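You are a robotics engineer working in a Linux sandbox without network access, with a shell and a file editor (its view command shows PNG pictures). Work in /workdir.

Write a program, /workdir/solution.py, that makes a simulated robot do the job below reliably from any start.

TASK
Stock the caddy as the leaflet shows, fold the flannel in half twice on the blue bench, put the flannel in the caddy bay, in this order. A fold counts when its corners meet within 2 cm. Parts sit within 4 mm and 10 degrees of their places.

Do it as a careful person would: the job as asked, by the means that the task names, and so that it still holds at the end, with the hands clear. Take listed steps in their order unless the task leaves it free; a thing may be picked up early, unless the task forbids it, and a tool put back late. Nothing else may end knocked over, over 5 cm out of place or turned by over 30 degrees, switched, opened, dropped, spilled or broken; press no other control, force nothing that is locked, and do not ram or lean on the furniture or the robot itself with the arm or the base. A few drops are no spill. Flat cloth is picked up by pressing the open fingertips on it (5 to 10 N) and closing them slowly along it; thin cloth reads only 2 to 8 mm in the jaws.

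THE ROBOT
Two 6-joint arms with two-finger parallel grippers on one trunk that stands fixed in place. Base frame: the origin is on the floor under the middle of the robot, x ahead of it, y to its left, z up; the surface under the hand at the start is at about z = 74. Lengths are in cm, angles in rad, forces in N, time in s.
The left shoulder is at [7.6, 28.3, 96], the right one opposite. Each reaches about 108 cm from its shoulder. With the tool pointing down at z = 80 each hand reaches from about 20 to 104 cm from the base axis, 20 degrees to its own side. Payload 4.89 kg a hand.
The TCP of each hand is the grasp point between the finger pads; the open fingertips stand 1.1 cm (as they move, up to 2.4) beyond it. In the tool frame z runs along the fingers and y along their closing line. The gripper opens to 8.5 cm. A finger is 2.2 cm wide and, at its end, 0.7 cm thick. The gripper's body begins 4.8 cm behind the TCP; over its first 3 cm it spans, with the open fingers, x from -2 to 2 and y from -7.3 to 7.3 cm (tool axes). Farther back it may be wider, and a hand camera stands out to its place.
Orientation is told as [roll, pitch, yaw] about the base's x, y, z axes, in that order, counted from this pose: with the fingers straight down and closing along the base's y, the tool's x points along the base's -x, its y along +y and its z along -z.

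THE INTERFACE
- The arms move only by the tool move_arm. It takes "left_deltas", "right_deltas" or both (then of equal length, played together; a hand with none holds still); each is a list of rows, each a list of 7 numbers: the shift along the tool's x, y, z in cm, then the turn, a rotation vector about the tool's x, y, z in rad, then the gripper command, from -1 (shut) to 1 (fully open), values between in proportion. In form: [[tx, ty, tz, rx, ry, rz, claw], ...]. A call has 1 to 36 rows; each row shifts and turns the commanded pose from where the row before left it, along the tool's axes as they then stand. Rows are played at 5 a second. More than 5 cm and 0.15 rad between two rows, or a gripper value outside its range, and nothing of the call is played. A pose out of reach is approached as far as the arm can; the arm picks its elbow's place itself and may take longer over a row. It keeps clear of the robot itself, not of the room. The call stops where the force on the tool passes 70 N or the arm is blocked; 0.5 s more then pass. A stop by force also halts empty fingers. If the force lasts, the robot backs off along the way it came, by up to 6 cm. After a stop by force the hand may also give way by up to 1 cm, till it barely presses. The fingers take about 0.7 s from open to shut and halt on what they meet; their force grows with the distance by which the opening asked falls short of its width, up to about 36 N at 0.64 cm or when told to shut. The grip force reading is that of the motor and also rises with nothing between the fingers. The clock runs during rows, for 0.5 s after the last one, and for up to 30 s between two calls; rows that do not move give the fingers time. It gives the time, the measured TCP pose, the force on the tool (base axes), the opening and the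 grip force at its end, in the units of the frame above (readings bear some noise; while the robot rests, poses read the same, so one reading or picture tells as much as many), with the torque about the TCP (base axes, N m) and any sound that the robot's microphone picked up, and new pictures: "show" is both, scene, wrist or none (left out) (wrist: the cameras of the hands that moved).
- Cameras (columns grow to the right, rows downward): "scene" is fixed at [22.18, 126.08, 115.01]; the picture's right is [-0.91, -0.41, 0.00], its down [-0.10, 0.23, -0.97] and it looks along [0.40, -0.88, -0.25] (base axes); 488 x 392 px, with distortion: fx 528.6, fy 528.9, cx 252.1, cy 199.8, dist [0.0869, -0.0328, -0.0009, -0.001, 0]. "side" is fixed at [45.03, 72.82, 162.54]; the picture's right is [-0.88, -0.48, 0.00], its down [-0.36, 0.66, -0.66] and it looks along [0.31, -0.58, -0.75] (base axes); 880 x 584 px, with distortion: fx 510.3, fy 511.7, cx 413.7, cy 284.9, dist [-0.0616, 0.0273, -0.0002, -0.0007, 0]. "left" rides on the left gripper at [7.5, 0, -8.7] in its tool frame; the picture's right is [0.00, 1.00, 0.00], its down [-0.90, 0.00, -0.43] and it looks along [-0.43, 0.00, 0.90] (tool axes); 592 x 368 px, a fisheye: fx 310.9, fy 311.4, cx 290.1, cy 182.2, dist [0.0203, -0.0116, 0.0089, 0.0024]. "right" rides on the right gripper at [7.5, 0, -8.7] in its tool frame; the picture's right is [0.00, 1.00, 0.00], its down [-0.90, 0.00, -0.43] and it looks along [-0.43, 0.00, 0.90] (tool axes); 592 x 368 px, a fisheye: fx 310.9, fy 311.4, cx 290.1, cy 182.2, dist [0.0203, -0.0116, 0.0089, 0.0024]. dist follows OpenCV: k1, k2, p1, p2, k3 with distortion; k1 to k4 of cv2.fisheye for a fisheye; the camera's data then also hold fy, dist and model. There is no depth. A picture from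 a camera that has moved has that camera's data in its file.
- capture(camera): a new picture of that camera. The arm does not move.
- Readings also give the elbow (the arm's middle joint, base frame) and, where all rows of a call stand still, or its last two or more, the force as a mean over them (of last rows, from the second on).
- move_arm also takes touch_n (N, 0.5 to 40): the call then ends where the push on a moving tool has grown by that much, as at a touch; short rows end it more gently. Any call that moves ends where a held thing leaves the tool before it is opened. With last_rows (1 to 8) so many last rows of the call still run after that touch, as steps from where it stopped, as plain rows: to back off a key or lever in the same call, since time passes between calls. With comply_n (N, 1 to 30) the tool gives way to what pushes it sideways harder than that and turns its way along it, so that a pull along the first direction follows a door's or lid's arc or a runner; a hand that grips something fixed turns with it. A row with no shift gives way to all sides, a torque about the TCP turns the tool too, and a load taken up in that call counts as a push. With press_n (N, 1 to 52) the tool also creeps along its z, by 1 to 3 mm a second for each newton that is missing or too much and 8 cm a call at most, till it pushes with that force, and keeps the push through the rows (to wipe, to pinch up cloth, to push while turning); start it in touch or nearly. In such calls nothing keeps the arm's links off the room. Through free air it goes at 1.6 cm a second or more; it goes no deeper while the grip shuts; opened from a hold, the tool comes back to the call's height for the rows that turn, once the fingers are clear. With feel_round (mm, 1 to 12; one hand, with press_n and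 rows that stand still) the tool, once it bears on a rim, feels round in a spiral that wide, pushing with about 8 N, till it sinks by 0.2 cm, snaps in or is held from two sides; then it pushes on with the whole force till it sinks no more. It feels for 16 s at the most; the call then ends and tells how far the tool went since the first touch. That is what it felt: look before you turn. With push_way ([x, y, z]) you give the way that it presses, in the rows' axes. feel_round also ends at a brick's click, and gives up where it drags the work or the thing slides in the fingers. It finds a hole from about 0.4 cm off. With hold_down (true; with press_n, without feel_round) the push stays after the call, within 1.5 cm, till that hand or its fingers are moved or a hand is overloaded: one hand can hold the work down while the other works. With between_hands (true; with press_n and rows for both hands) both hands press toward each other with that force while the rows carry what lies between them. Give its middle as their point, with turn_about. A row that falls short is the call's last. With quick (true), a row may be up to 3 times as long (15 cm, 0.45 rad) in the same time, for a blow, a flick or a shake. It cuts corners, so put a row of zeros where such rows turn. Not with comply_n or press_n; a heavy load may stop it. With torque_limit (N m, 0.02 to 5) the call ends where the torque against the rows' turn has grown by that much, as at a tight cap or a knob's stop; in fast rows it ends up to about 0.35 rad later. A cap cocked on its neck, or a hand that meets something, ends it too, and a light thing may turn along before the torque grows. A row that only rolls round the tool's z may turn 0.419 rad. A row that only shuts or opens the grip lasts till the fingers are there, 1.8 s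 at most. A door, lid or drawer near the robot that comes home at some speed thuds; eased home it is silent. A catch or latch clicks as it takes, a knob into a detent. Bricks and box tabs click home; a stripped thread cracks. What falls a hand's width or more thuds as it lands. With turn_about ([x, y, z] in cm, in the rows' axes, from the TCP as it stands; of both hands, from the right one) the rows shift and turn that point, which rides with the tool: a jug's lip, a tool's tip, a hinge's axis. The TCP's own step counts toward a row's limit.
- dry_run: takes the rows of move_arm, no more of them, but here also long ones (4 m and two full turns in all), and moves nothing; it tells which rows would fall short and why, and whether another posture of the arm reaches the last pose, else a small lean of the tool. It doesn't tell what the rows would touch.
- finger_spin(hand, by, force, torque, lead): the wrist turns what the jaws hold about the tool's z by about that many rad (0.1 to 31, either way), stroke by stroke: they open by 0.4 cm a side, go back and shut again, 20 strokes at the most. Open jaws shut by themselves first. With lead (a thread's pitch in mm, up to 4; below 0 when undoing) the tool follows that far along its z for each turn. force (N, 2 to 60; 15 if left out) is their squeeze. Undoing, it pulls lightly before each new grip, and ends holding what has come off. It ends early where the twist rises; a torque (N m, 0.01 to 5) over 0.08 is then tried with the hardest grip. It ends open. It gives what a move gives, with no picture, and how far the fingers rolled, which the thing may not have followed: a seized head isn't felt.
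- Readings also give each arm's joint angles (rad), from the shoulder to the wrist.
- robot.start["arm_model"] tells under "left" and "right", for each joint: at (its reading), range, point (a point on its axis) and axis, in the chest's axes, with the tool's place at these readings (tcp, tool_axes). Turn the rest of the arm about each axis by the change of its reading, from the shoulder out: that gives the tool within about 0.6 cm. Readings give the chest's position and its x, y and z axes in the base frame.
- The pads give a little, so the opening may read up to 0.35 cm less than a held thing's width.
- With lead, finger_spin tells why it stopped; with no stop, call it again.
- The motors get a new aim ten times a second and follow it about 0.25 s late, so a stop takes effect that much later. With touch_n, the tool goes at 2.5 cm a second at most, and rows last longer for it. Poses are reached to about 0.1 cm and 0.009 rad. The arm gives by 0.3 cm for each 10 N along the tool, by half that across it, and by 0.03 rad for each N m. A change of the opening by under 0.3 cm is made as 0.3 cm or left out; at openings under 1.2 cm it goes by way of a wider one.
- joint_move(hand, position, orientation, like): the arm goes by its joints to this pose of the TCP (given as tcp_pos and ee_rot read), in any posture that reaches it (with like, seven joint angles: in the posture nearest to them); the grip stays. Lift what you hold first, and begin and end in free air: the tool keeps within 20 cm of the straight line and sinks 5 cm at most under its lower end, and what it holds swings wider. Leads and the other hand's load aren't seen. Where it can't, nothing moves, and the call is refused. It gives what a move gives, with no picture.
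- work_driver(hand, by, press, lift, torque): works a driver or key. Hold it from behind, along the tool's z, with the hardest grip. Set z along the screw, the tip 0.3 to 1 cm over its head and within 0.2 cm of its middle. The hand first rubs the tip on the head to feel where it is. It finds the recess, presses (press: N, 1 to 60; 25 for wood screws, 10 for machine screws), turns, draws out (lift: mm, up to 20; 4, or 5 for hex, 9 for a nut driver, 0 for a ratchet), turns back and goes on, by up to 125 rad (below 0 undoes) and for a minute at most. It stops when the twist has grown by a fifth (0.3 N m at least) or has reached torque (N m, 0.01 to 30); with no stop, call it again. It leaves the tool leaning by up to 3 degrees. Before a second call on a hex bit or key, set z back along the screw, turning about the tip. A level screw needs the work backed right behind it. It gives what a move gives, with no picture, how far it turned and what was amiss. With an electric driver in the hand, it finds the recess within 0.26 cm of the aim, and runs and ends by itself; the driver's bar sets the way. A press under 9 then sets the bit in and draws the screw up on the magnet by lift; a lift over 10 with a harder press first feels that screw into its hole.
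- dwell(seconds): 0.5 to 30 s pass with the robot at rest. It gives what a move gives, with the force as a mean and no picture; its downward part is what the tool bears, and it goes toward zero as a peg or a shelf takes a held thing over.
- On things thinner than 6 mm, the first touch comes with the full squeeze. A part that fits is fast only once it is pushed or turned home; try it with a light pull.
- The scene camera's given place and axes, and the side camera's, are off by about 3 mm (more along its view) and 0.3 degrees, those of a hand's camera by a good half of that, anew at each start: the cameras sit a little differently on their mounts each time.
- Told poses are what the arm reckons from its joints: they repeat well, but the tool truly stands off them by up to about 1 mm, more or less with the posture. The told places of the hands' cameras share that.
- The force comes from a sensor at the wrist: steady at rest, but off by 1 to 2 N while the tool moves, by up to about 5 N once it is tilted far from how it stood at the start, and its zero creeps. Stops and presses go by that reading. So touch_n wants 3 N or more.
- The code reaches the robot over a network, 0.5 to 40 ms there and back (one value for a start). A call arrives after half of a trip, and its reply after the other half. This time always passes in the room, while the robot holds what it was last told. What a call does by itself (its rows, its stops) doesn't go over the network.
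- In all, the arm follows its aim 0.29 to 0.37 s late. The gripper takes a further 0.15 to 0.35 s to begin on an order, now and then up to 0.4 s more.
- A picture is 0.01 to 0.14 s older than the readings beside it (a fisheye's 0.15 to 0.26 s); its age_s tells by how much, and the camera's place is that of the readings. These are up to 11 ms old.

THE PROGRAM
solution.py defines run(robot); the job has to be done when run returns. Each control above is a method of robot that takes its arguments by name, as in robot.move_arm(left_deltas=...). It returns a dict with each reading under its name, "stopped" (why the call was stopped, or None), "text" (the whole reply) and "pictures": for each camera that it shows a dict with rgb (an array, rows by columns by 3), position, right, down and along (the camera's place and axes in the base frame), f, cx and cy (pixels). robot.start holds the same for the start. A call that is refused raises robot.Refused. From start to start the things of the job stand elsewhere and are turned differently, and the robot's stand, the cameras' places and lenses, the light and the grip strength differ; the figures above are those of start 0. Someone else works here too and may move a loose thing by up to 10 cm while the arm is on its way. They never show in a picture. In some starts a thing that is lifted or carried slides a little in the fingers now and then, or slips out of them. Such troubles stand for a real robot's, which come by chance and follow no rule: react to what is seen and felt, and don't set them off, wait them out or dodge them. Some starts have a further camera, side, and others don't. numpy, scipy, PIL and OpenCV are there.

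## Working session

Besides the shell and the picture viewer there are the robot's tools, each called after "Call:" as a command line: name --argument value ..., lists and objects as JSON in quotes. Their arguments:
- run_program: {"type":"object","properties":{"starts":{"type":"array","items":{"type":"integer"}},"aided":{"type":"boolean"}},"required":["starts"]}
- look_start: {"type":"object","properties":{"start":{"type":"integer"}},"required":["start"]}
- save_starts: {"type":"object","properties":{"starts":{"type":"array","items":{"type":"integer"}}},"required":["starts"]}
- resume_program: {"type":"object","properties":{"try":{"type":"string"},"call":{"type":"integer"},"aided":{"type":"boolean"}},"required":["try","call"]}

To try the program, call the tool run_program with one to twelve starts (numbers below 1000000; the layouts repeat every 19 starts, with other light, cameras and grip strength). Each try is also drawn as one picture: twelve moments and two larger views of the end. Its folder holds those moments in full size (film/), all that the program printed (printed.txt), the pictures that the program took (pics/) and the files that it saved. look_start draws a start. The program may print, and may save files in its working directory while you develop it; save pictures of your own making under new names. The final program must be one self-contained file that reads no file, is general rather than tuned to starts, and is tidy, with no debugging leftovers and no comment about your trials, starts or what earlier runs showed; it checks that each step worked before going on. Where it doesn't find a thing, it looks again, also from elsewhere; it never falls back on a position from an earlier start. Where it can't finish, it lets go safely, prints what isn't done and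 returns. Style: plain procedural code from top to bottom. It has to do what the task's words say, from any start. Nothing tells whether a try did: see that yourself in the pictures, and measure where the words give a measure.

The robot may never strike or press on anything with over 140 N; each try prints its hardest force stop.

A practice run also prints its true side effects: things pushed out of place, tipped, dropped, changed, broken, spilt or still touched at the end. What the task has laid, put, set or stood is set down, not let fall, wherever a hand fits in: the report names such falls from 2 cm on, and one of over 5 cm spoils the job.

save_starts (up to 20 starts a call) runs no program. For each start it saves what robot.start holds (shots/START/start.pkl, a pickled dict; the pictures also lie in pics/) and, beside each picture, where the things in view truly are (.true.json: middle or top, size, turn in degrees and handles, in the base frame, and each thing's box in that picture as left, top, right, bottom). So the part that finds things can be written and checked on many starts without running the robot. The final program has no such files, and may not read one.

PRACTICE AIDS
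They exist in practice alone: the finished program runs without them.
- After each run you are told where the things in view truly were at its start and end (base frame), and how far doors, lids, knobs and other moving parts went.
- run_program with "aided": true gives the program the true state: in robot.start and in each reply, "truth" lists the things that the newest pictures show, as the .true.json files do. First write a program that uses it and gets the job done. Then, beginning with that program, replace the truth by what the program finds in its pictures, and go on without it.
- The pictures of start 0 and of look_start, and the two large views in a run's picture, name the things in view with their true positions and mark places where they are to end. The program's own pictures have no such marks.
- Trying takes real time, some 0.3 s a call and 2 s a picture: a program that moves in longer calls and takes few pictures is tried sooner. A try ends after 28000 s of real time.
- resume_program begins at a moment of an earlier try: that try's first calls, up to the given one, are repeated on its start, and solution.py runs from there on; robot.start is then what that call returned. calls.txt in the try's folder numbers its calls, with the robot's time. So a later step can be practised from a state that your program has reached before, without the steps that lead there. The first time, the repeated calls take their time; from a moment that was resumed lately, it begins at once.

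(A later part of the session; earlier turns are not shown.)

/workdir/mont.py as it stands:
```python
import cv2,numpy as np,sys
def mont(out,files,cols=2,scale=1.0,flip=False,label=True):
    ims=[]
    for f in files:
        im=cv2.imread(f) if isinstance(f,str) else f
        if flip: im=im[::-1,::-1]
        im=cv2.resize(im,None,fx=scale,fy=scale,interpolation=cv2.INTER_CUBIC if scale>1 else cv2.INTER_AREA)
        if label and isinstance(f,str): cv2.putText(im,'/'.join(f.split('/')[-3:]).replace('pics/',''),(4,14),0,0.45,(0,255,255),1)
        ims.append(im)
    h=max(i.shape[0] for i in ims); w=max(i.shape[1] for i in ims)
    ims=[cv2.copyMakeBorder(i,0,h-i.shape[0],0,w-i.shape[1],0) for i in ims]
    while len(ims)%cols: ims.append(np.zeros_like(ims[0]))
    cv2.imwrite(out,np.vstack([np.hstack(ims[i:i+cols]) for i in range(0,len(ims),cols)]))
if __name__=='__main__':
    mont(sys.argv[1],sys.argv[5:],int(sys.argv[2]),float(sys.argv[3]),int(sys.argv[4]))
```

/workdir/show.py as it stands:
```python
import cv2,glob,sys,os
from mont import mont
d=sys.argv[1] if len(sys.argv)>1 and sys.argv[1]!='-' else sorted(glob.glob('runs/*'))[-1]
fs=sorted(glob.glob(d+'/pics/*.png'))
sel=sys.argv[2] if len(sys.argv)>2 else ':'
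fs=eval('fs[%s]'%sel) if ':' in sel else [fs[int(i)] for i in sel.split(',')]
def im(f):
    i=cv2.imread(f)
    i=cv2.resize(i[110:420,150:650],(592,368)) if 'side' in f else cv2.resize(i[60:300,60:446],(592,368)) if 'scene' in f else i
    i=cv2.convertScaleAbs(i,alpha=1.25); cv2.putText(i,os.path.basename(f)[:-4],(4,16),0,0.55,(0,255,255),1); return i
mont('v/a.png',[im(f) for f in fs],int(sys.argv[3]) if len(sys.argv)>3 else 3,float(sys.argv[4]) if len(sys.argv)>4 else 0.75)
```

```bash
cd /workdir && for s in 3 5 10; do echo == $s; awk '/STOCKED/{f=1} f' runs/011_start$s/log.txt | grep -E "stopped in|TROUBLE|PINCH|CHOICE|SPAN" | grep -v "touch (" | cut -c1-260 | head -40; done
```

```text
== 3
[341|247|493] CHOICE None False area 245.8721514532117
[353|251|510] TROUBLE the fingers met something beside the flannel
[364|257|532] CHOICE None False area 243.06925507830238
[375|261|548] TROUBLE the fingers met something beside the flannel
[386|267|561] CHOICE None False area 246.46850423444994
[399|271|570] TROUBLE the fingers met something beside the flannel
[400|272|571]    mv left [92.7  11.04 89.13] err [-0.06  0.03  0.03] 0.032 ypl [-0.3   0.14 -0.05] F [0.5, 0.0, 0.1] w 3.05 0.0 stopped in row 1 (left hand): the arm was blocked (arm near the other arm); the commanded pose is now the meas  
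[400|272|571]    mv right [ 83.17   2.71 106.92] err [-0.15 -0.1  -0.05] 0.080 ypl [-0.    0.26  0.15] F [0.0, 0.3, -0.2] w 8.53 0.1 stopped in row 1 (left hand): the arm was blocked (arm near the other arm); the commanded pose is now the meas  
[410|277|579] CHOICE None False area 243.55952550666552
[417|281|585] TROUBLE the fingers met something beside the flannel
[418|282|586]    mv left [92.57 11.18 89.66] err [-0.01  0.03  0.04] 0.018 ypl [-0.33  0.13 -0.05] F [0.5, -0.2, 0.0] w 3.0 0.0 stopped in row 1 (left hand): the arm was blocked (arm near the other arm); the commanded pose is now the meas  
[418|282|586]    mv right [ 83.37   2.79 106.91] err [-0.12 -0.04 -0.01] 0.060 ypl [-0.01  0.26  0.14] F [-0.4, 1.1, -0.7] w 8.53 0.0 stopped in row 1 (left hand): the arm was blocked (arm near the other arm); the commanded pose is now the meas  
[428|287|595] CHOICE None False area 244.4026574072559
[439|291|605] TROUBLE the fingers met something beside the flannel
[450|297|615] CHOICE None False area 243.6993840501127
[457|301|630]    mv left [93.09 14.27 76.76] err [0.02 0.04 1.17] 0.005 ypl [-1.2   0.04 -0.09] F [0.6, 0.4, 1.9] w 3.05 0.1 stopped in row 6 (left hand): the force on the tool changed by as much as was asked; the commanded pose now li {'touch_n': 4.0} 
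[460|302|649] PINCH left [93.15 14.01] 3.0 w 0.33 ypl [-1.2   0.04 -0.09]
[467|304|679] TROUBLE an arm was stopped while it carried the flannel
[487|317|745] CHOICE None False area 167.15956758977518
[493|321|759]    mv left [93.14 19.43 76.8 ] err [ 0.06 -0.05  1.2 ] 0.004 ypl [0.26 0.   0.  ] F [-0.4, 0.0, 2.2] w 3.05 0.0 stopped in row 5 (left hand): the force on the tool changed by as much as was asked; the commanded pose now li {'touch_n': 4.0} 
[501|322|788] PINCH left [93.08 19.48] 3.0 w 0.72 ypl [0.26 0.   0.  ]
[508|324|815] TROUBLE an arm was stopped while it carried the flannel
[529|337|874] CHOICE None False area 156.66638405660706
[535|341|883]    mv left [98.08  7.75 77.  ] err [ 0.04 -0.09  1.59] 0.006 ypl [0.14 0.4  0.06] F [0.7, 0.9, 3.0] w 3.05 0.0 stopped in row 4 (left hand): the force on the tool changed by as much as was asked; the commanded pose now li {'touch_n': 4.0} 
[539|342|895] PINCH left [98.97  7.96] 3.0 w 0.2 ypl [0.14 0.4  0.05]
[546|344|923] TROUBLE an arm was stopped while it carried the flannel
[555|351|947]    mv left [ 80.92  -0.39 107.15] err [-0.21  0.2  18.75] 0.274 ypl [-0.31  0.14 -0.23] F [1.7, 0.6, -2.2] w 8.53 0.2 stopped in row 8 (right hand): the force on the tool passed its limit at 102 N (the readings are from after th  
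== 5
[293|209|423] CHOICE None False area 236.99685161704838
[300|213|436]    mv left [75.65 30.17 76.5 ] err [0.03 0.05 0.9 ] 0.003 ypl [0.87 0.   0.  ] F [0.5, 0.6, 0.6] w 3.04 0.0 stopped in row 6 (left hand): the force on the tool changed by as much as was asked; the commanded pose now li {'touch_n': 4.0} 
[309|214|463] PINCH left [75.62 30.12] 3.0 w 0.27 ypl [0.87 0.   0.  ]
[312|216|475]    mv left [76.16 29.66 76.38] err [ 0.01 -0.01  0.78] 0.003 ypl [ 0.87 -0.    0.  ] F [-0.3, 0.5, 0.4] w 3.96 0.1 stopped in row 5 (left hand): the force on the tool changed by as much as was asked; the commanded pose now li {'touch_n': 4.0} 
[321|217|506] PINCH left [76.15 29.67] 4.0 w 0.27 ypl [0.87 0.   0.  ]
[321|217|506] TROUBLE the fingers did not catch the flannel
[332|223|525] CHOICE [array([90.17, 31.73]), array([80.77, 12.07])] False area 290.8533111214347
[340|228|546]    mv left [89.15 32.12 76.71] err [0.08 0.02 1.11] 0.004 ypl [-1.99  0.   -0.  ] F [0.1, 0.2, 1.4] w 2.45 0.1 stopped in row 5 (left hand): the force on the tool changed by as much as was asked; the commanded pose now li {'touch_n': 4.0} 
[343|229|562] PINCH left [89.07 32.1 ] 2.4 w 0.0 ypl [-1.99  0.    0.  ]
[346|231|568]    mv left [88.48 32.36 76.56] err [ 0.05 -0.03  0.96] 0.005 ypl [-1.99 -0.   -0.  ] F [0.2, -0.4, 1.6] w 3.4 0.0 stopped in row 4 (left hand): the force on the tool changed by as much as was asked; the commanded pose now li {'touch_n': 4.0} 
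[351|232|579] PINCH left [88.43 32.39] 3.4 w 0.36 ypl [-1.99  0.    0.  ]
[355|235|589]    mv right [80.46 12.76 76.61] err [-0.01 -0.01  1.01] 0.002 ypl [0.32 0.05 0.02] F [0.1, -0.1, 2.0] w 2.45 0.1 stopped in row 5 (right hand): the force on the tool changed by as much as was asked; the commanded pose now l {'touch_n': 4.0} 
[358|236|597] PINCH right [80.58 12.81] 2.4 w 0.0 ypl [0.32 0.05 0.02]
[361|238|604]    mv right [80.23 13.43 76.52] err [-0.02 -0.    0.92] 0.004 ypl [0.32 0.05 0.01] F [0.0, -0.4, 1.2] w 3.4 0.0 stopped in row 4 (right hand): the force on the tool changed by as much as was asked; the commanded pose now l {'touch_n': 4.0} 
[365|239|620] PINCH right [80.37 13.47] 3.4 w 0.0 ypl [0.32 0.05 0.02]
[365|239|620] TROUBLE the fingers did not catch the flannel
[392|252|694] CHOICE None False area 284.5179662582741
[398|256|709]    mv left [92.78 22.96 76.57] err [0.06 0.01 0.97] 0.006 ypl [ 0.09  0.01 -0.  ] F [-0.2, 1.0, 0.5] w 3.04 0.1 stopped in row 6 (left hand): the force on the tool changed by as much as was asked; the commanded pose now li {'touch_n': 4.0} 
[407|257|745] PINCH left [92.72 22.95] 3.0 w 0.59 ypl [0.09 0.   0.  ]
[410|259|754]    mv left [92.86 22.25 76.66] err [ 0.07 -0.    1.06] 0.005 ypl [ 0.1 -0.  -0. ] F [-0.3, 0.2, 0.8] w 4.0 0.3 stopped in row 4 (left hand): the force on the tool changed by as much as was asked; the commanded pose now li {'touch_n': 4.0} 
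[419|260|783] PINCH left [92.79 22.25] 4.0 w 0.41 ypl [0.09 0.   0.  ]
[419|260|783] TROUBLE the fingers did not catch the flannel
[432|266|804] CHOICE None False area 295.0491613394588
[439|270|822]    mv left [86.84 29.42 76.7 ] err [0.01 0.01 1.1 ] 0.005 ypl [-0.71  0.   -0.  ] F [-0.2, 0.3, 1.3] w 2.99 0.1 stopped in row 5 (left hand): the force on the tool changed by as much as was asked; the commanded pose now li {'touch_n': 4.0} 
[447|271|851] PINCH left [86.83 29.41] 3.0 w 0.24 ypl [-0.71  0.    0.  ]
[452|273|869]    mv left [ 75.09  16.47 106.89] err [12.99 32.81 -9.49] 0.179 ypl [-0.35 -0.07 -0.03] F [0.7, 1.9, -2.5] w 0.24 37.6 stopped in row 15 (left hand): the force on the tool passed its limit at 101 N (the readings are from after th  
[452|273|869] TROUBLE an arm was stopped while it carried the flannel
[474|286|920] CHOICE None False area 192.2749125196351
[481|290|932]    mv left [95.6  18.89 76.71] err [ 0.01 -0.03  1.18] 0.001 ypl [0.8  0.17 0.18] F [0.2, -0.6, 1.2] w 2.99 0.4 stopped in row 5 (left hand): the force on the tool changed by as much as was asked; the commanded pose now li {'touch_n': 4.0} 
[490|291|962] PINCH left [96.   19.35] 3.0 w 0.27 ypl [0.8  0.17 0.18]
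[492|293|976]    mv left [95.09 19.41 76.62] err [ 0.   -0.    1.09] 0.008 ypl [0.8  0.17 0.18] F [0.2, -0.7, 0.5] w 4.0 0.1 stopped in row 4 (left hand): the force on the tool changed by as much as was asked; the commanded pose now li {'touch_n': 4.0} 
[502|294|1015] PINCH left [95.5  19.84] 4.0 w 0.27 ypl [0.8  0.17 0.18]
[502|294|1015] TROUBLE the fingers did not catch the flannel
[515|300|1045] CHOICE None False area 232.40289696172476
[522|304|1061]    mv left [86.72 17.11 76.58] err [-0.03 -0.    0.98] 0.003 ypl [-0.24  0.    0.  ] F [-0.2, 0.5, 1.7] w 2.99 0.2 stopped in row 6 (left hand): the force on the tool changed by as much as was asked; the commanded pose now li {'touch_n': 4.0} 
[531|305|1114] PINCH left [86.75 17.11] 3.0 w 0.48 ypl [-0.24  0.    0.  ]
[534|307|1130]    mv left [86.88 17.81 76.49] err [-0.04  0.02  0.89] 0.004 ypl [-0.24 -0.    0.  ] F [0.2, 0.4, 1.5] w 4.0 0.2 stopped in row 5 (left hand): the force on the tool changed by as much as was asked; the commanded pose now li {'touch_n': 4.0} 
[542|308|1168] PINCH left [86.92 17.79] 4.0 w 0.48 ypl [-0.24  0.    0.  ]
[542|308|1168] TROUBLE the fingers did not catch the flannel
[553|314|1198] CHOICE None False area 266.99945149680207
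== 10
[323|225|414] CHOICE None False area 245.48685221553023
[330|229|426]    mv left [92.61 14.04 76.45] err [-0.    0.02  0.85] 0.005 ypl [-0.77  0.    0.  ] F [0.4, 0.4, 2.0] w 3.04 0.0 stopped in row 6 (left hand): the force on the tool changed by as much as was asked; the commanded pose now li {'touch_n': 4.0} 
[334|230|440] PINCH left [92.61 14.02] 3.0 w 0.88 ypl [-0.77  0.    0.  ]
[340|232|462] TROUBLE an arm was stopped while it carried the flannel
[360|245|502] CHOICE None False area 178.57356501707932
[367|249|511]    mv left [90.34  1.12 77.24] err [ 0.12 -0.04  1.69] 0.005 ypl [-1.14  0.09 -0.18] F [1.2, -1.1, 2.7] w 3.04 0.0 stopped in row 4 (left hand): the force on the tool changed by as much as was asked; the commanded pose now li {'touch_n': 4.0} 
[377|250|536] PINCH left [90.42  0.73] 3.0 w 0.36 ypl [-1.15  0.08 -0.18]
[384|252|563] TROUBLE an arm was stopped while it carried the flannel
[404|265|620] CHOICE None False area 191.02977800616515
[416|269|638] TROUBLE the fingers met something beside the flannel
[416|270|639]    mv left [84.85 -3.27 93.48] err [-0.07  0.04  0.04] 0.037 ypl [-0.15  0.13 -0.08] F [1.0, 0.3, 0.5] w 3.04 0.1 stopped in row 1 (left hand): the arm was blocked (arm near the other arm); the commanded pose is now the meas  
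[416|270|639]    mv right [ 82.65 -12.97 109.04] err [-0.12 -0.04  0.04] 0.050 ypl [-0.    0.05  0.02] F [-0.9, 0.2, -0.5] w 8.48 0.0 stopped in row 1 (left hand): the arm was blocked (arm near the other arm); the commanded pose is now the meas  
[426|275|653] CHOICE None False area 191.94680735035178
[432|279|664] TROUBLE the fingers met something beside the flannel
[432|280|665]    mv left [84.7  -3.41 93.44] err [-0.09  0.04 -0.01] 0.038 ypl [-0.16  0.14 -0.08] F [1.3, -0.1, 0.6] w 3.04 0.0 stopped in row 1 (left hand): the arm was blocked (arm near the other arm); the commanded pose is now the meas  
[432|280|665]    mv right [ 82.67 -13.06 109.03] err [-0.11 -0.03 -0.  ] 0.053 ypl [-0.    0.05  0.01] F [-0.9, 0.3, -0.8] w 8.48 0.0 stopped in row 1 (left hand): the arm was blocked (arm near the other arm); the commanded pose is now the meas  
[442|285|680] CHOICE None False area 192.4507950510549
[447|289|687] TROUBLE the fingers met something beside the flannel
[448|290|688]    mv left [84.92 -3.48 93.48] err [-0.1   0.06  0.02] 0.043 ypl [-0.15  0.14 -0.08] F [1.0, 0.3, 0.9] w 3.04 0.2 stopped in row 1 (left hand): the arm was blocked (arm near the other arm); the commanded pose is now the meas  
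[448|290|688]    mv right [ 82.58 -13.12 109.16] err [-0.13 -0.02 -0.  ] 0.056 ypl [-0.    0.05  0.02] F [0.1, 0.5, 0.0] w 8.48 0.1 stopped in row 1 (left hand): the arm was blocked (arm near the other arm); the commanded pose is now the meas  
[458|295|699] CHOICE None False area 192.58353791811908
[464|299|709] TROUBLE the fingers met something beside the flannel
[464|300|710]    mv left [84.66 -3.4  93.41] err [-0.08  0.04 -0.01] 0.037 ypl [-0.19  0.14 -0.08] F [1.1, 0.3, 1.1] w 3.0 0.1 stopped in row 1 (left hand): the arm was blocked (arm near the other arm); the commanded pose is now the meas  
[464|300|710]    mv right [ 82.6  -13.09 109.02] err [-0.1  -0.04 -0.01] 0.048 ypl [-0.    0.05  0.02] F [0.2, 0.2, -0.5] w 8.48 0.1 stopped in row 1 (left hand): the arm was blocked (arm near the other arm); the commanded pose is now the meas  
[473|305|721] CHOICE None False area 191.78582751521367
[478|309|728] TROUBLE the fingers met something beside the flannel
[478|310|728]    mv left [84.82 -3.42 93.68] err [-0.06  0.06  0.02] 0.036 ypl [-0.17  0.13 -0.08] F [0.7, 0.0, 0.1] w 3.04 0.0 stopped in row 1 (left hand): the arm was blocked (arm near the other arm); the commanded pose is now the meas  
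[478|310|728]    mv right [ 82.68 -13.03 109.04] err [-0.12 -0.02  0.02] 0.050 ypl [-0.    0.05  0.01] F [0.3, 0.3, 0.1] w 8.48 0.0 stopped in row 1 (left hand): the arm was blocked (arm near the other arm); the commanded pose is now the meas  
[489|315|740] CHOICE None False area 192.43128823688085
[494|319|749] TROUBLE the fingers met something beside the flannel
[494|320|750]    mv left [84.8  -3.49 93.54] err [-0.09  0.05  0.03] 0.039 ypl [-0.18  0.14 -0.08] F [1.6, -0.1, 0.8] w 3.0 0.0 stopped in row 1 (left hand): the arm was blocked (arm near the other arm); the commanded pose is now the meas  
[494|320|750]    mv right [ 82.75 -13.14 108.84] err [-0.12 -0.04  0.02] 0.046 ypl [-0.    0.04  0.02] F [-0.2, 0.0, -0.6] w 8.48 0.1 stopped in row 1 (left hand): the arm was blocked (arm near the other arm); the commanded pose is now the meas  
```

```bash
cd /workdir && awk '/STOCKED/{f=1} f' runs/011_start5/log.txt | grep -B1 -A1 PINCH | cut -c1-220 | head -40; grep -A3 "PINCH left \[86.83" runs/011_start5/log.txt | cut -c1-400; echo; awk '/STOCKED/{f=1} f' runs/011_start10/log.txt | grep -B3 "was stopped while" | cut -c1-220
```

```text
[309|214|463]    mv left [75.67 30.11 76.5 ] err [ 0.02 -0.06  0.  ] 0.007 ypl [ 0.87  0.01 -0.  ] F [-0.3, -1.3, 6.0] w 0.27 9.5  {'press_n': 6.0} 
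[309|214|463] PINCH left [75.62 30.12] 3.0 w 0.27 ypl [0.87 0.   0.  ]
[310|215|470]    mv left [76.11 29.74 77.09] err [-0.04  0.07 -0.31] 0.006 ypl [ 0.87 -0.01  0.  ] F [0.0, 0.3, 0.3] w 3.96 0.0   
--
[321|217|506]    mv left [76.24 29.65 76.52] err [ 0.08 -0.01  0.14] 0.010 ypl [ 0.88  0.   -0.  ] F [1.4, -1.2, 5.5] w 0.27 5.8  {'press_n': 6.0} 
[321|217|506] PINCH left [76.15 29.67] 4.0 w 0.27 ypl [0.87 0.   0.  ]
[321|217|506] TROUBLE the fingers did not catch the flannel
--
[343|229|562]    mv left [89.12 32.2  76.66] err [-0.03  0.08 -0.05] 0.005 ypl [-1.99  0.    0.  ] F [-0.3, 0.5, 5.4] w 0.0 31.2  {'press_n': 6.0} 
[343|229|562] PINCH left [89.07 32.1 ] 2.4 w 0.0 ypl [-1.99  0.    0.  ]
[345|230|565]    mv left [88.34 32.27 77.06] err [-0.09 -0.12 -0.34] 0.005 ypl [-1.99 -0.   -0.  ] F [-0.3, -0.1, 0.0] w 3.4 0.0   
--
[351|232|579]    mv left [88.55 32.41 76.89] err [0.07 0.05 0.33] 0.008 ypl [-1.99  0.   -0.  ] F [1.1, 1.2, 7.0] w 0.36 37.4  {'press_n': 6.0} 
[351|232|579] PINCH left [88.43 32.39] 3.4 w 0.36 ypl [-1.99  0.    0.  ]
[352|233|581]    mv left [88.44 32.36 76.91] err [ 0.01 -0.03 -0.09] 0.006 ypl [-1.99  0.01  0.  ] F [1.6, 1.0, 5.0] w 0.36 37.9   
--
[358|236|597]    mv right [80.48 12.78 76.57] err [ 0.02  0.02 -0.04] 0.005 ypl [0.32 0.05 0.02] F [-0.3, -0.3, 6.0] w 0.0 30.3  {'press_n': 6.0} 
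[358|236|597] PINCH right [80.58 12.81] 2.4 w 0.0 ypl [0.32 0.05 0.02]
[359|237|600]    mv right [80.26 13.39 77.06] err [ 0.01 -0.04 -0.34] 0.004 ypl [0.32 0.05 0.01] F [0.5, -0.2, 0.5] w 3.4 0.0   
--
[365|239|620]    mv right [80.3 13.5 76.6] err [0.07 0.07 0.08] 0.003 ypl [0.32 0.05 0.01] F [-0.7, -0.9, 7.2] w 0.0 30.6  {'press_n': 6.0} 
[365|239|620] PINCH right [80.37 13.47] 3.4 w 0.0 ypl [0.32 0.05 0.02]
[365|239|620] TROUBLE the fingers did not catch the flannel
--
[407|257|745]    mv left [92.83 22.95 76.61] err [ 0.05 -0.01  0.04] 0.005 ypl [ 0.09  0.   -0.  ] F [0.9, 1.8, 6.2] w 0.59 4.9  {'press_n': 6.0} 
[407|257|745] PINCH left [92.72 22.95] 3.0 w 0.59 ypl [0.09 0.   0.  ]
[408|258|750]    mv left [92.67 22.28 77.01] err [-0.12  0.03 -0.39] 0.008 ypl [ 0.1  -0.01  0.  ] F [0.1, 0.1, -0.1] w 3.96 0.1   
--
[419|260|783]    mv left [92.81 22.22 76.54] err [-0.05 -0.03 -0.12] 0.009 ypl [0.1  0.   0.01] F [-0.2, 0.9, 5.6] w 0.41 4.1  {'press_n': 6.0} 
[419|260|783] PINCH left [92.79 22.25] 4.0 w 0.41 ypl [0.09 0.   0.  ]
[419|260|783] TROUBLE the fingers did not catch the flannel
--
[447|271|851]    mv left [86.92 29.45 76.67] err [ 0.08  0.03 -0.03] 0.006 ypl [-0.71 -0.    0.  ] F [2.5, 2.0, 5.7] w 0.24 37.8  {'press_n': 6.0} 
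[447|271|851] PINCH left [86.83 29.41] 3.0 w 0.24 ypl [-0.71  0.    0.  ]
[448|272|854]    mv left [86.7 29.4 76.7] err [-0.13 -0.01 -0.3 ] 0.005 ypl [-0.71  0.    0.  ] F [0.6, 0.4, 1.0] w 0.24 37.6   
--
[490|291|962]    mv left [95.69 19.   76.69] err [ 0.09  0.11 -0.02] 0.007 ypl [0.8  0.18 0.18] F [-1.8, -0.2, 6.0] w 0.27 7.2  {'press_n': 6.0} 
[490|291|962] PINCH left [96.   19.35] 3.0 w 0.27 ypl [0.8  0.17 0.18]
[491|292|970]    mv left [95.06 19.39 76.91] err [-0.03 -0.02 -0.42] 0.006 ypl [0.8  0.17 0.18] F [0.0, -0.8, 0.0] w 4.0 0.0   
--
[447|271|851] PINCH left [86.83 29.41] 3.0 w 0.24 ypl [-0.71  0.    0.  ]
[448|272|854]    mv left [86.7 29.4 76.7] err [-0.13 -0.01 -0.3 ] 0.005 ypl [-0.71  0.    0.  ] F [0.6, 0.4, 1.0] w 0.24 37.6   
[448|272|855] place [73. 22.] 4.0070343 8.035908 73.70444122562661
[452|273|869]    mv left [ 75.09  16.47 106.89] err [12.99 32.81 -9.49] 0.179 ypl [-0.35 -0.07 -0.03] F [0.7, 1.9, -2.5] w 0.24 37.6 stopped in row 15 (left hand): the force on the tool passed its limit at 101 N (the readings are from after th  

[334|231|443]    mv left [92.66 14.02 77.01] err [ 0.05 -0.    0.01] 0.002 ypl [-0.77  0.   -0.  ] F [2.5, -0.2, 6.7] w 0.52 14.3   
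[334|231|445] place [94. 29.] 4.0359073 14.535908 89.01706691781413
[340|232|462]    mv left [ 87.05   6.34 116.09] err [ 4.67 15.27 -0.04] 0.130 ypl [-0.27  0.34 -0.15] F [11.2, 25.3, 4.8] w 0.48 31.2   
[340|232|462] TROUBLE an arm was stopped while it carried the flannel
--
[378|251|540]    mv left [90.27  1.07 77.29] err [ 0.05 -0.09  0.34] 0.005 ypl [-1.15  0.09 -0.18] F [-0.8, -2.7, 11.9] w 0.36 31.9   
[378|251|541] place [94. 29.] 4.0359073 14.535908 89.01706691781413
[384|252|563]    mv left [ 84.07  -3.78 116.17] err [1.69 5.15 0.04] 0.058 ypl [-0.27  0.35 -0.3 ] F [13.1, 27.5, 10.2] w 0.32 32.2   
[384|252|563] TROUBLE an arm was stopped while it carried the flannel
```

```bash
cd /workdir && sed -n '214,218p' runs/011_start5/calls.txt | cut -c1-900; awk '/STOCKED/{f=1} f' runs/011_start0/log.txt | grep -E "TROUBLE|PINCH|CHOICE|SPAN|FT|place|choices" | cut -c1-220
```

```text
214 308.7 s move_arm
215 310.1 s move_arm
216 311.6 s move_arm
217 320.9 s move_arm
218 322.7 s move_arm
[303|216|390] place [62. 31.] 4.25 3.0 93.86160024205851
[307|219|395] FT overview [[97.4, 22.6, 74.4], [95.0, 13.3, 74.1], [95.9, 4.3, 76.1], [80.1, 21.1, 74.1]] open 0.28 top 79.9 sides [17.37  9.61  9.26 23.15]
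[307|219|395] choices []
[307|219|395] CHOICE None False area 245.21047775589432
[322|224|432] PINCH right [81.89 16.4 ] 3.0 w 0.25 ypl [-1.43 -0.04  0.3 ]
[323|225|436] place [ 88. -27.] 4.1975036 13.785908 84.28411848443238
[343|233|494] FT overview [[83.0, -1.5, 74.1], [84.3, 5.2, 74.1], [89.1, -16.3, 74.1], [83.9, -30.5, 74.1]] open 0.45 top 77.4 sides [29.01  6.82 22.03 15.12]
[343|233|494] choices [(np.float64(-0.5), array([ 83.75, -30.28]), array([75.33, -5.23]), False)]
[343|233|494] CHOICE [array([75.33, -5.23]), array([ 83.75, -30.28])] False area 426.72416204062444
[353|239|515] PINCH left [75.5  -5.05] 2.4 w 0.2 ypl [-0.94  0.    0.  ]
[357|242|523] TROUBLE the fingers met something beside the flannel
[379|252|564] FT overview [[81.1, 48.2, 75.4], [79.2, 39.7, 74.7], [83.1, 20.9, 74.1], [68.8, 18.6, 74.1]] open 0.37 top 77.6 sides [32.08  8.74 19.21 14.48]
[379|252|564] choices [(np.float64(2.4), array([82.36, 15.52]), array([89.2 , 44.79]), True), (np.float64(2.0), array([89.2 , 44.79]), array([82.36, 15.52]), True), (np.float64(0.7), array([68.85, 18.68]), array([79.78, 
[379|252|564] CHOICE [array([89.2 , 44.79]), array([82.36, 15.52])] True area 342.64266207666515
[389|258|590] PINCH left [88.6  44.17] 2.4 w 0.2 ypl [-0.94  0.    0.  ]
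[401|262|633] PINCH right [82.13 16.72] 2.4 w 0.31 ypl [0.64 0.16 0.12]
[412|265|678] PINCH right [81.71 17.29] 3.4 w 0.2 ypl [0.64 0.16 0.12]
[420|268|711] SPAN 27.690144656163657 -> 33.1489527001443 w [0.17, 0.2] flipped False {'left': (np.float64(-1.5707963267948963), 0.8508382342213086), 'right': (np.float64(1.5707963267948966), -0.7142562196938079)}
[420|268|712] place [89. 28.] 3.96996 3.4255238 98.9796044694003
[424|270|725] FT hang [[51.7, 47.9, 100.0], [50.3, 36.6, 90.2], [54.1, 18.1, 105.3], [50.1, 16.9, 91.0]] open 0.11 top 108.6 sides [32.32 15.02 24.18 14.9 ]
[438|277|763] FT overview [[82.1, 47.4, 74.3], [73.0, 36.9, 74.1], [89.7, 19.6, 74.1], [72.8, 16.4, 74.2]] open 0.51 top 77.2 sides [32.37 13.9  24.05 17.2 ]
[438|277|764] choices [(np.float64(1.1), array([72.76, 16.54]), array([80.69, 42.28]), False), (np.float64(-0.3), array([81.94, 47.24]), array([74.39, 21.31]), False), (np.float64(-0.9), array([89.72, 10.55]), array([89.
[438|277|764] CHOICE [array([80.69, 42.28]), array([72.76, 16.54])] False area 465.33880056504495
[450|283|791] PINCH left [81.39 42.16] 2.4 w 0.0 ypl [-1.81  0.    0.  ]
[462|286|821] PINCH left [82.07 41.99] 3.4 w 0.31 ypl [-1.81  0.    0.  ]
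[479|290|861] PINCH right [73.6  17.01] 2.4 w 0.17 ypl [2.02 0.   0.  ]
[486|293|887] PINCH right [74.23 17.31] 3.4 w 0.25 ypl [2.02 0.   0.  ]
[493|296|910] SPAN 25.9846508024198 -> 26.354030247877425 w [0.28, 0.2] flipped True {'left': (np.float64(-1.5707963267948966), -0.05382294951315236), 'right': (np.float64(1.5707963267948966), -0.743221295889609)}
[493|296|912] place [ 91. -15.] 2.0 3.25 95.86202057292324
[499|298|931] FT hang [[50.1, 1.1, 106.8], [47.1, -3.8, 101.3], [53.4, -25.6, 83.0], [52.4, -28.2, 106.7]] open 0.2 top 108.5 sides [29.39  7.95 29.15 23.86]
[515|305|979] FT overview [[89.3, 2.6, 75.6], [84.2, -0.5, 75.2], [67.4, -26.8, 75.3], [88.6, -29.3, 74.3]] open 0.58 top 76.7 sides [31.93  5.98 31.21 21.37]
[515|305|979] choices [(np.float64(-0.6), array([ 91.23, -30.74]), array([91.7 , -3.58]), False), (np.float64(-1.1), array([91.98,  2.31]), array([ 91.32, -24.69]), False)]
[515|305|979] CHOICE [array([91.7 , -3.58]), array([ 91.23, -30.74])] False area 529.9099103848127
[530|311|1025] PINCH left [90.61 -3.86] 2.4 w 0.45 ypl [-1.27  0.1  -0.33]
[536|314|1050] PINCH left [89.94 -4.07] 3.4 w 0.36 ypl [-1.27  0.1  -0.33]
[553|318|1131] PINCH right [ 90.94 -29.8 ] 2.4 w 0.03 ypl [0.75 0.   0.  ]
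[560|321|1172] PINCH right [ 90.47 -29.29] 3.4 w 0.0 ypl [0.75 0.   0.  ]
[560|321|1172] TROUBLE the fingers did not catch the flannel
[584|331|1257] FT overview [[89.9, 46.1, 76.6], [81.7, 45.0, 74.1], [67.4, 16.5, 75.4], [86.1, 21.1, 74.3]] open 0.46 top 77.8 sides [25.39  8.64 31.91 19.29]
[584|331|1257] choices []
[584|331|1257] CHOICE [array([88.88, 42.18]), array([71.32, 15.74])] False area 429.27431741751207
[599|337|1316] PINCH left [88.01 42.64] 2.4 w 0.39 ypl [-2.09  0.    0.  ]
[606|340|1340] PINCH left [87.4  42.98] 3.4 w 0.81 ypl [-2.09  0.    0.  ]
[617|344|1385] PINCH right [71.37 16.66] 2.4 w 0.17 ypl [-0.11  0.    0.  ]
[624|347|1419] PINCH right [71.45 17.36] 3.4 w 0.25 ypl [-0.11  0.    0.  ]
[632|350|1455] SPAN 30.163964821044335 -> 31.074498974133267 w [0.25, 0.25] flipped False {'left': (np.float64(-1.5707963267948963), 0.06709390285455807), 'right': (np.float64(1.5707963267948966), -1.0884997507371514)}
[632|350|1456] place [87. 29.] 4.4009323 3.0 98.45216831016381
[636|352|1475] FT hang [[48.1, 47.9, 107.4], [46.1, 41.7, 102.5], [49.9, 11.2, 108.0], [54.6, 24.6, 91.2]] open 0.22 top 109.2 sides [29.11  8.15 31.22 22.  ]
[652|362|1516] FT overview [[87.7, 48.9, 75.3], [80.5, 41.6, 75.4], [85.4, 11.0, 76.7], [76.1, 20.7, 74.2]] open 0.35 top 76.7 sides [30.51 10.25 31.02 13.67]
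[652|362|1516] choices []
[652|362|1516] CHOICE [array([88.9 , 44.92]), array([83.36, 14.55])] False area 318.1050535453687
[663|368|1535] PINCH left [87.7  44.46] 2.4 w 0.17 ypl [-1.19  0.    0.  ]
[670|372|1553] PINCH right [84.2 14.6] 2.4 w 0.53 ypl [ 1.6  -0.01  0.35]
[680|375|1580] SPAN 30.091136199119415 -> 40.47989481294553 w [0.17, 0.17] flipped False {'left': (np.float64(-1.5707963267948966), 0.5551257629522066), 'right': (np.float64(1.5707963267948966), 0.20023815881184226)}
[680|375|1581] place [100.  -6.] 2.2600527 16.25 98.15615402301032
[686|377|1595] FT hang [[60.7, 16.8, 107.2], [60.9, -5.0, 88.8], [62.5, -28.0, 107.6], [63.0, -8.0, 87.8]] open 0.13 top 108.7 sides [31.57 28.53 29.75 28.15]
[702|384|1635] FT overview [[99.9, 15.1, 74.5], [81.9, -5.4, 74.1], [99.1, -29.7, 74.1], [84.6, -8.5, 74.1]] open 0.52 top 75.4 sides [28.13 27.28 29.77 25.68]
[702|384|1635] choices []
[702|384|1635] CHOICE [array([97.2 , 12.18]), array([ 96.48, -27.18])] False area 476.79168532319886
[718|390|1675] PINCH left [97.58 11.49] 2.4 w 0.17 ypl [-2.57  0.29  0.19]
[724|393|1693] PINCH left [97.96 10.91] 3.4 w 0.2 ypl [-2.57  0.29  0.19]
[732|397|1719] PINCH right [ 97.27 -26.55] 2.4 w 0.0 ypl [ 2.25  0.03 -0.04]
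[740|400|1742] PINCH right [ 97.81 -26.11] 3.4 w 0.0 ypl [ 2.25  0.03 -0.04]
[740|400|1742] TROUBLE the fingers did not catch the flannel
```

```bash
cd /workdir && ls runs/011_start0/pics | tail -42 | tr '\n' ' '; python3 show.py runs/011_start0 -9: 3 0.9
```

```text
340_scene.json 340_scene.png 346_left.json 346_left.png 347_right.json 347_right.png 349_left.json 349_left.png 350_right.json 350_right.png 374_left.json 374_left.png 375_right.json 375_right.png 377_left.json 377_left.png 378_right.json 378_right.png 398_scene.json 398_scene.png 404_left.json 404_left.png 405_right.json 405_right.png 407_left.json 407_left.png 408_right.json 408_right.png 410_left.json 410_left.png 411_right.json 411_right.png 424_scene.json 424_scene.png 430_left.json 430_left.png 431_right.json 431_right.png 433_left.json 433_left.png 434_right.json 434_right.png 
```

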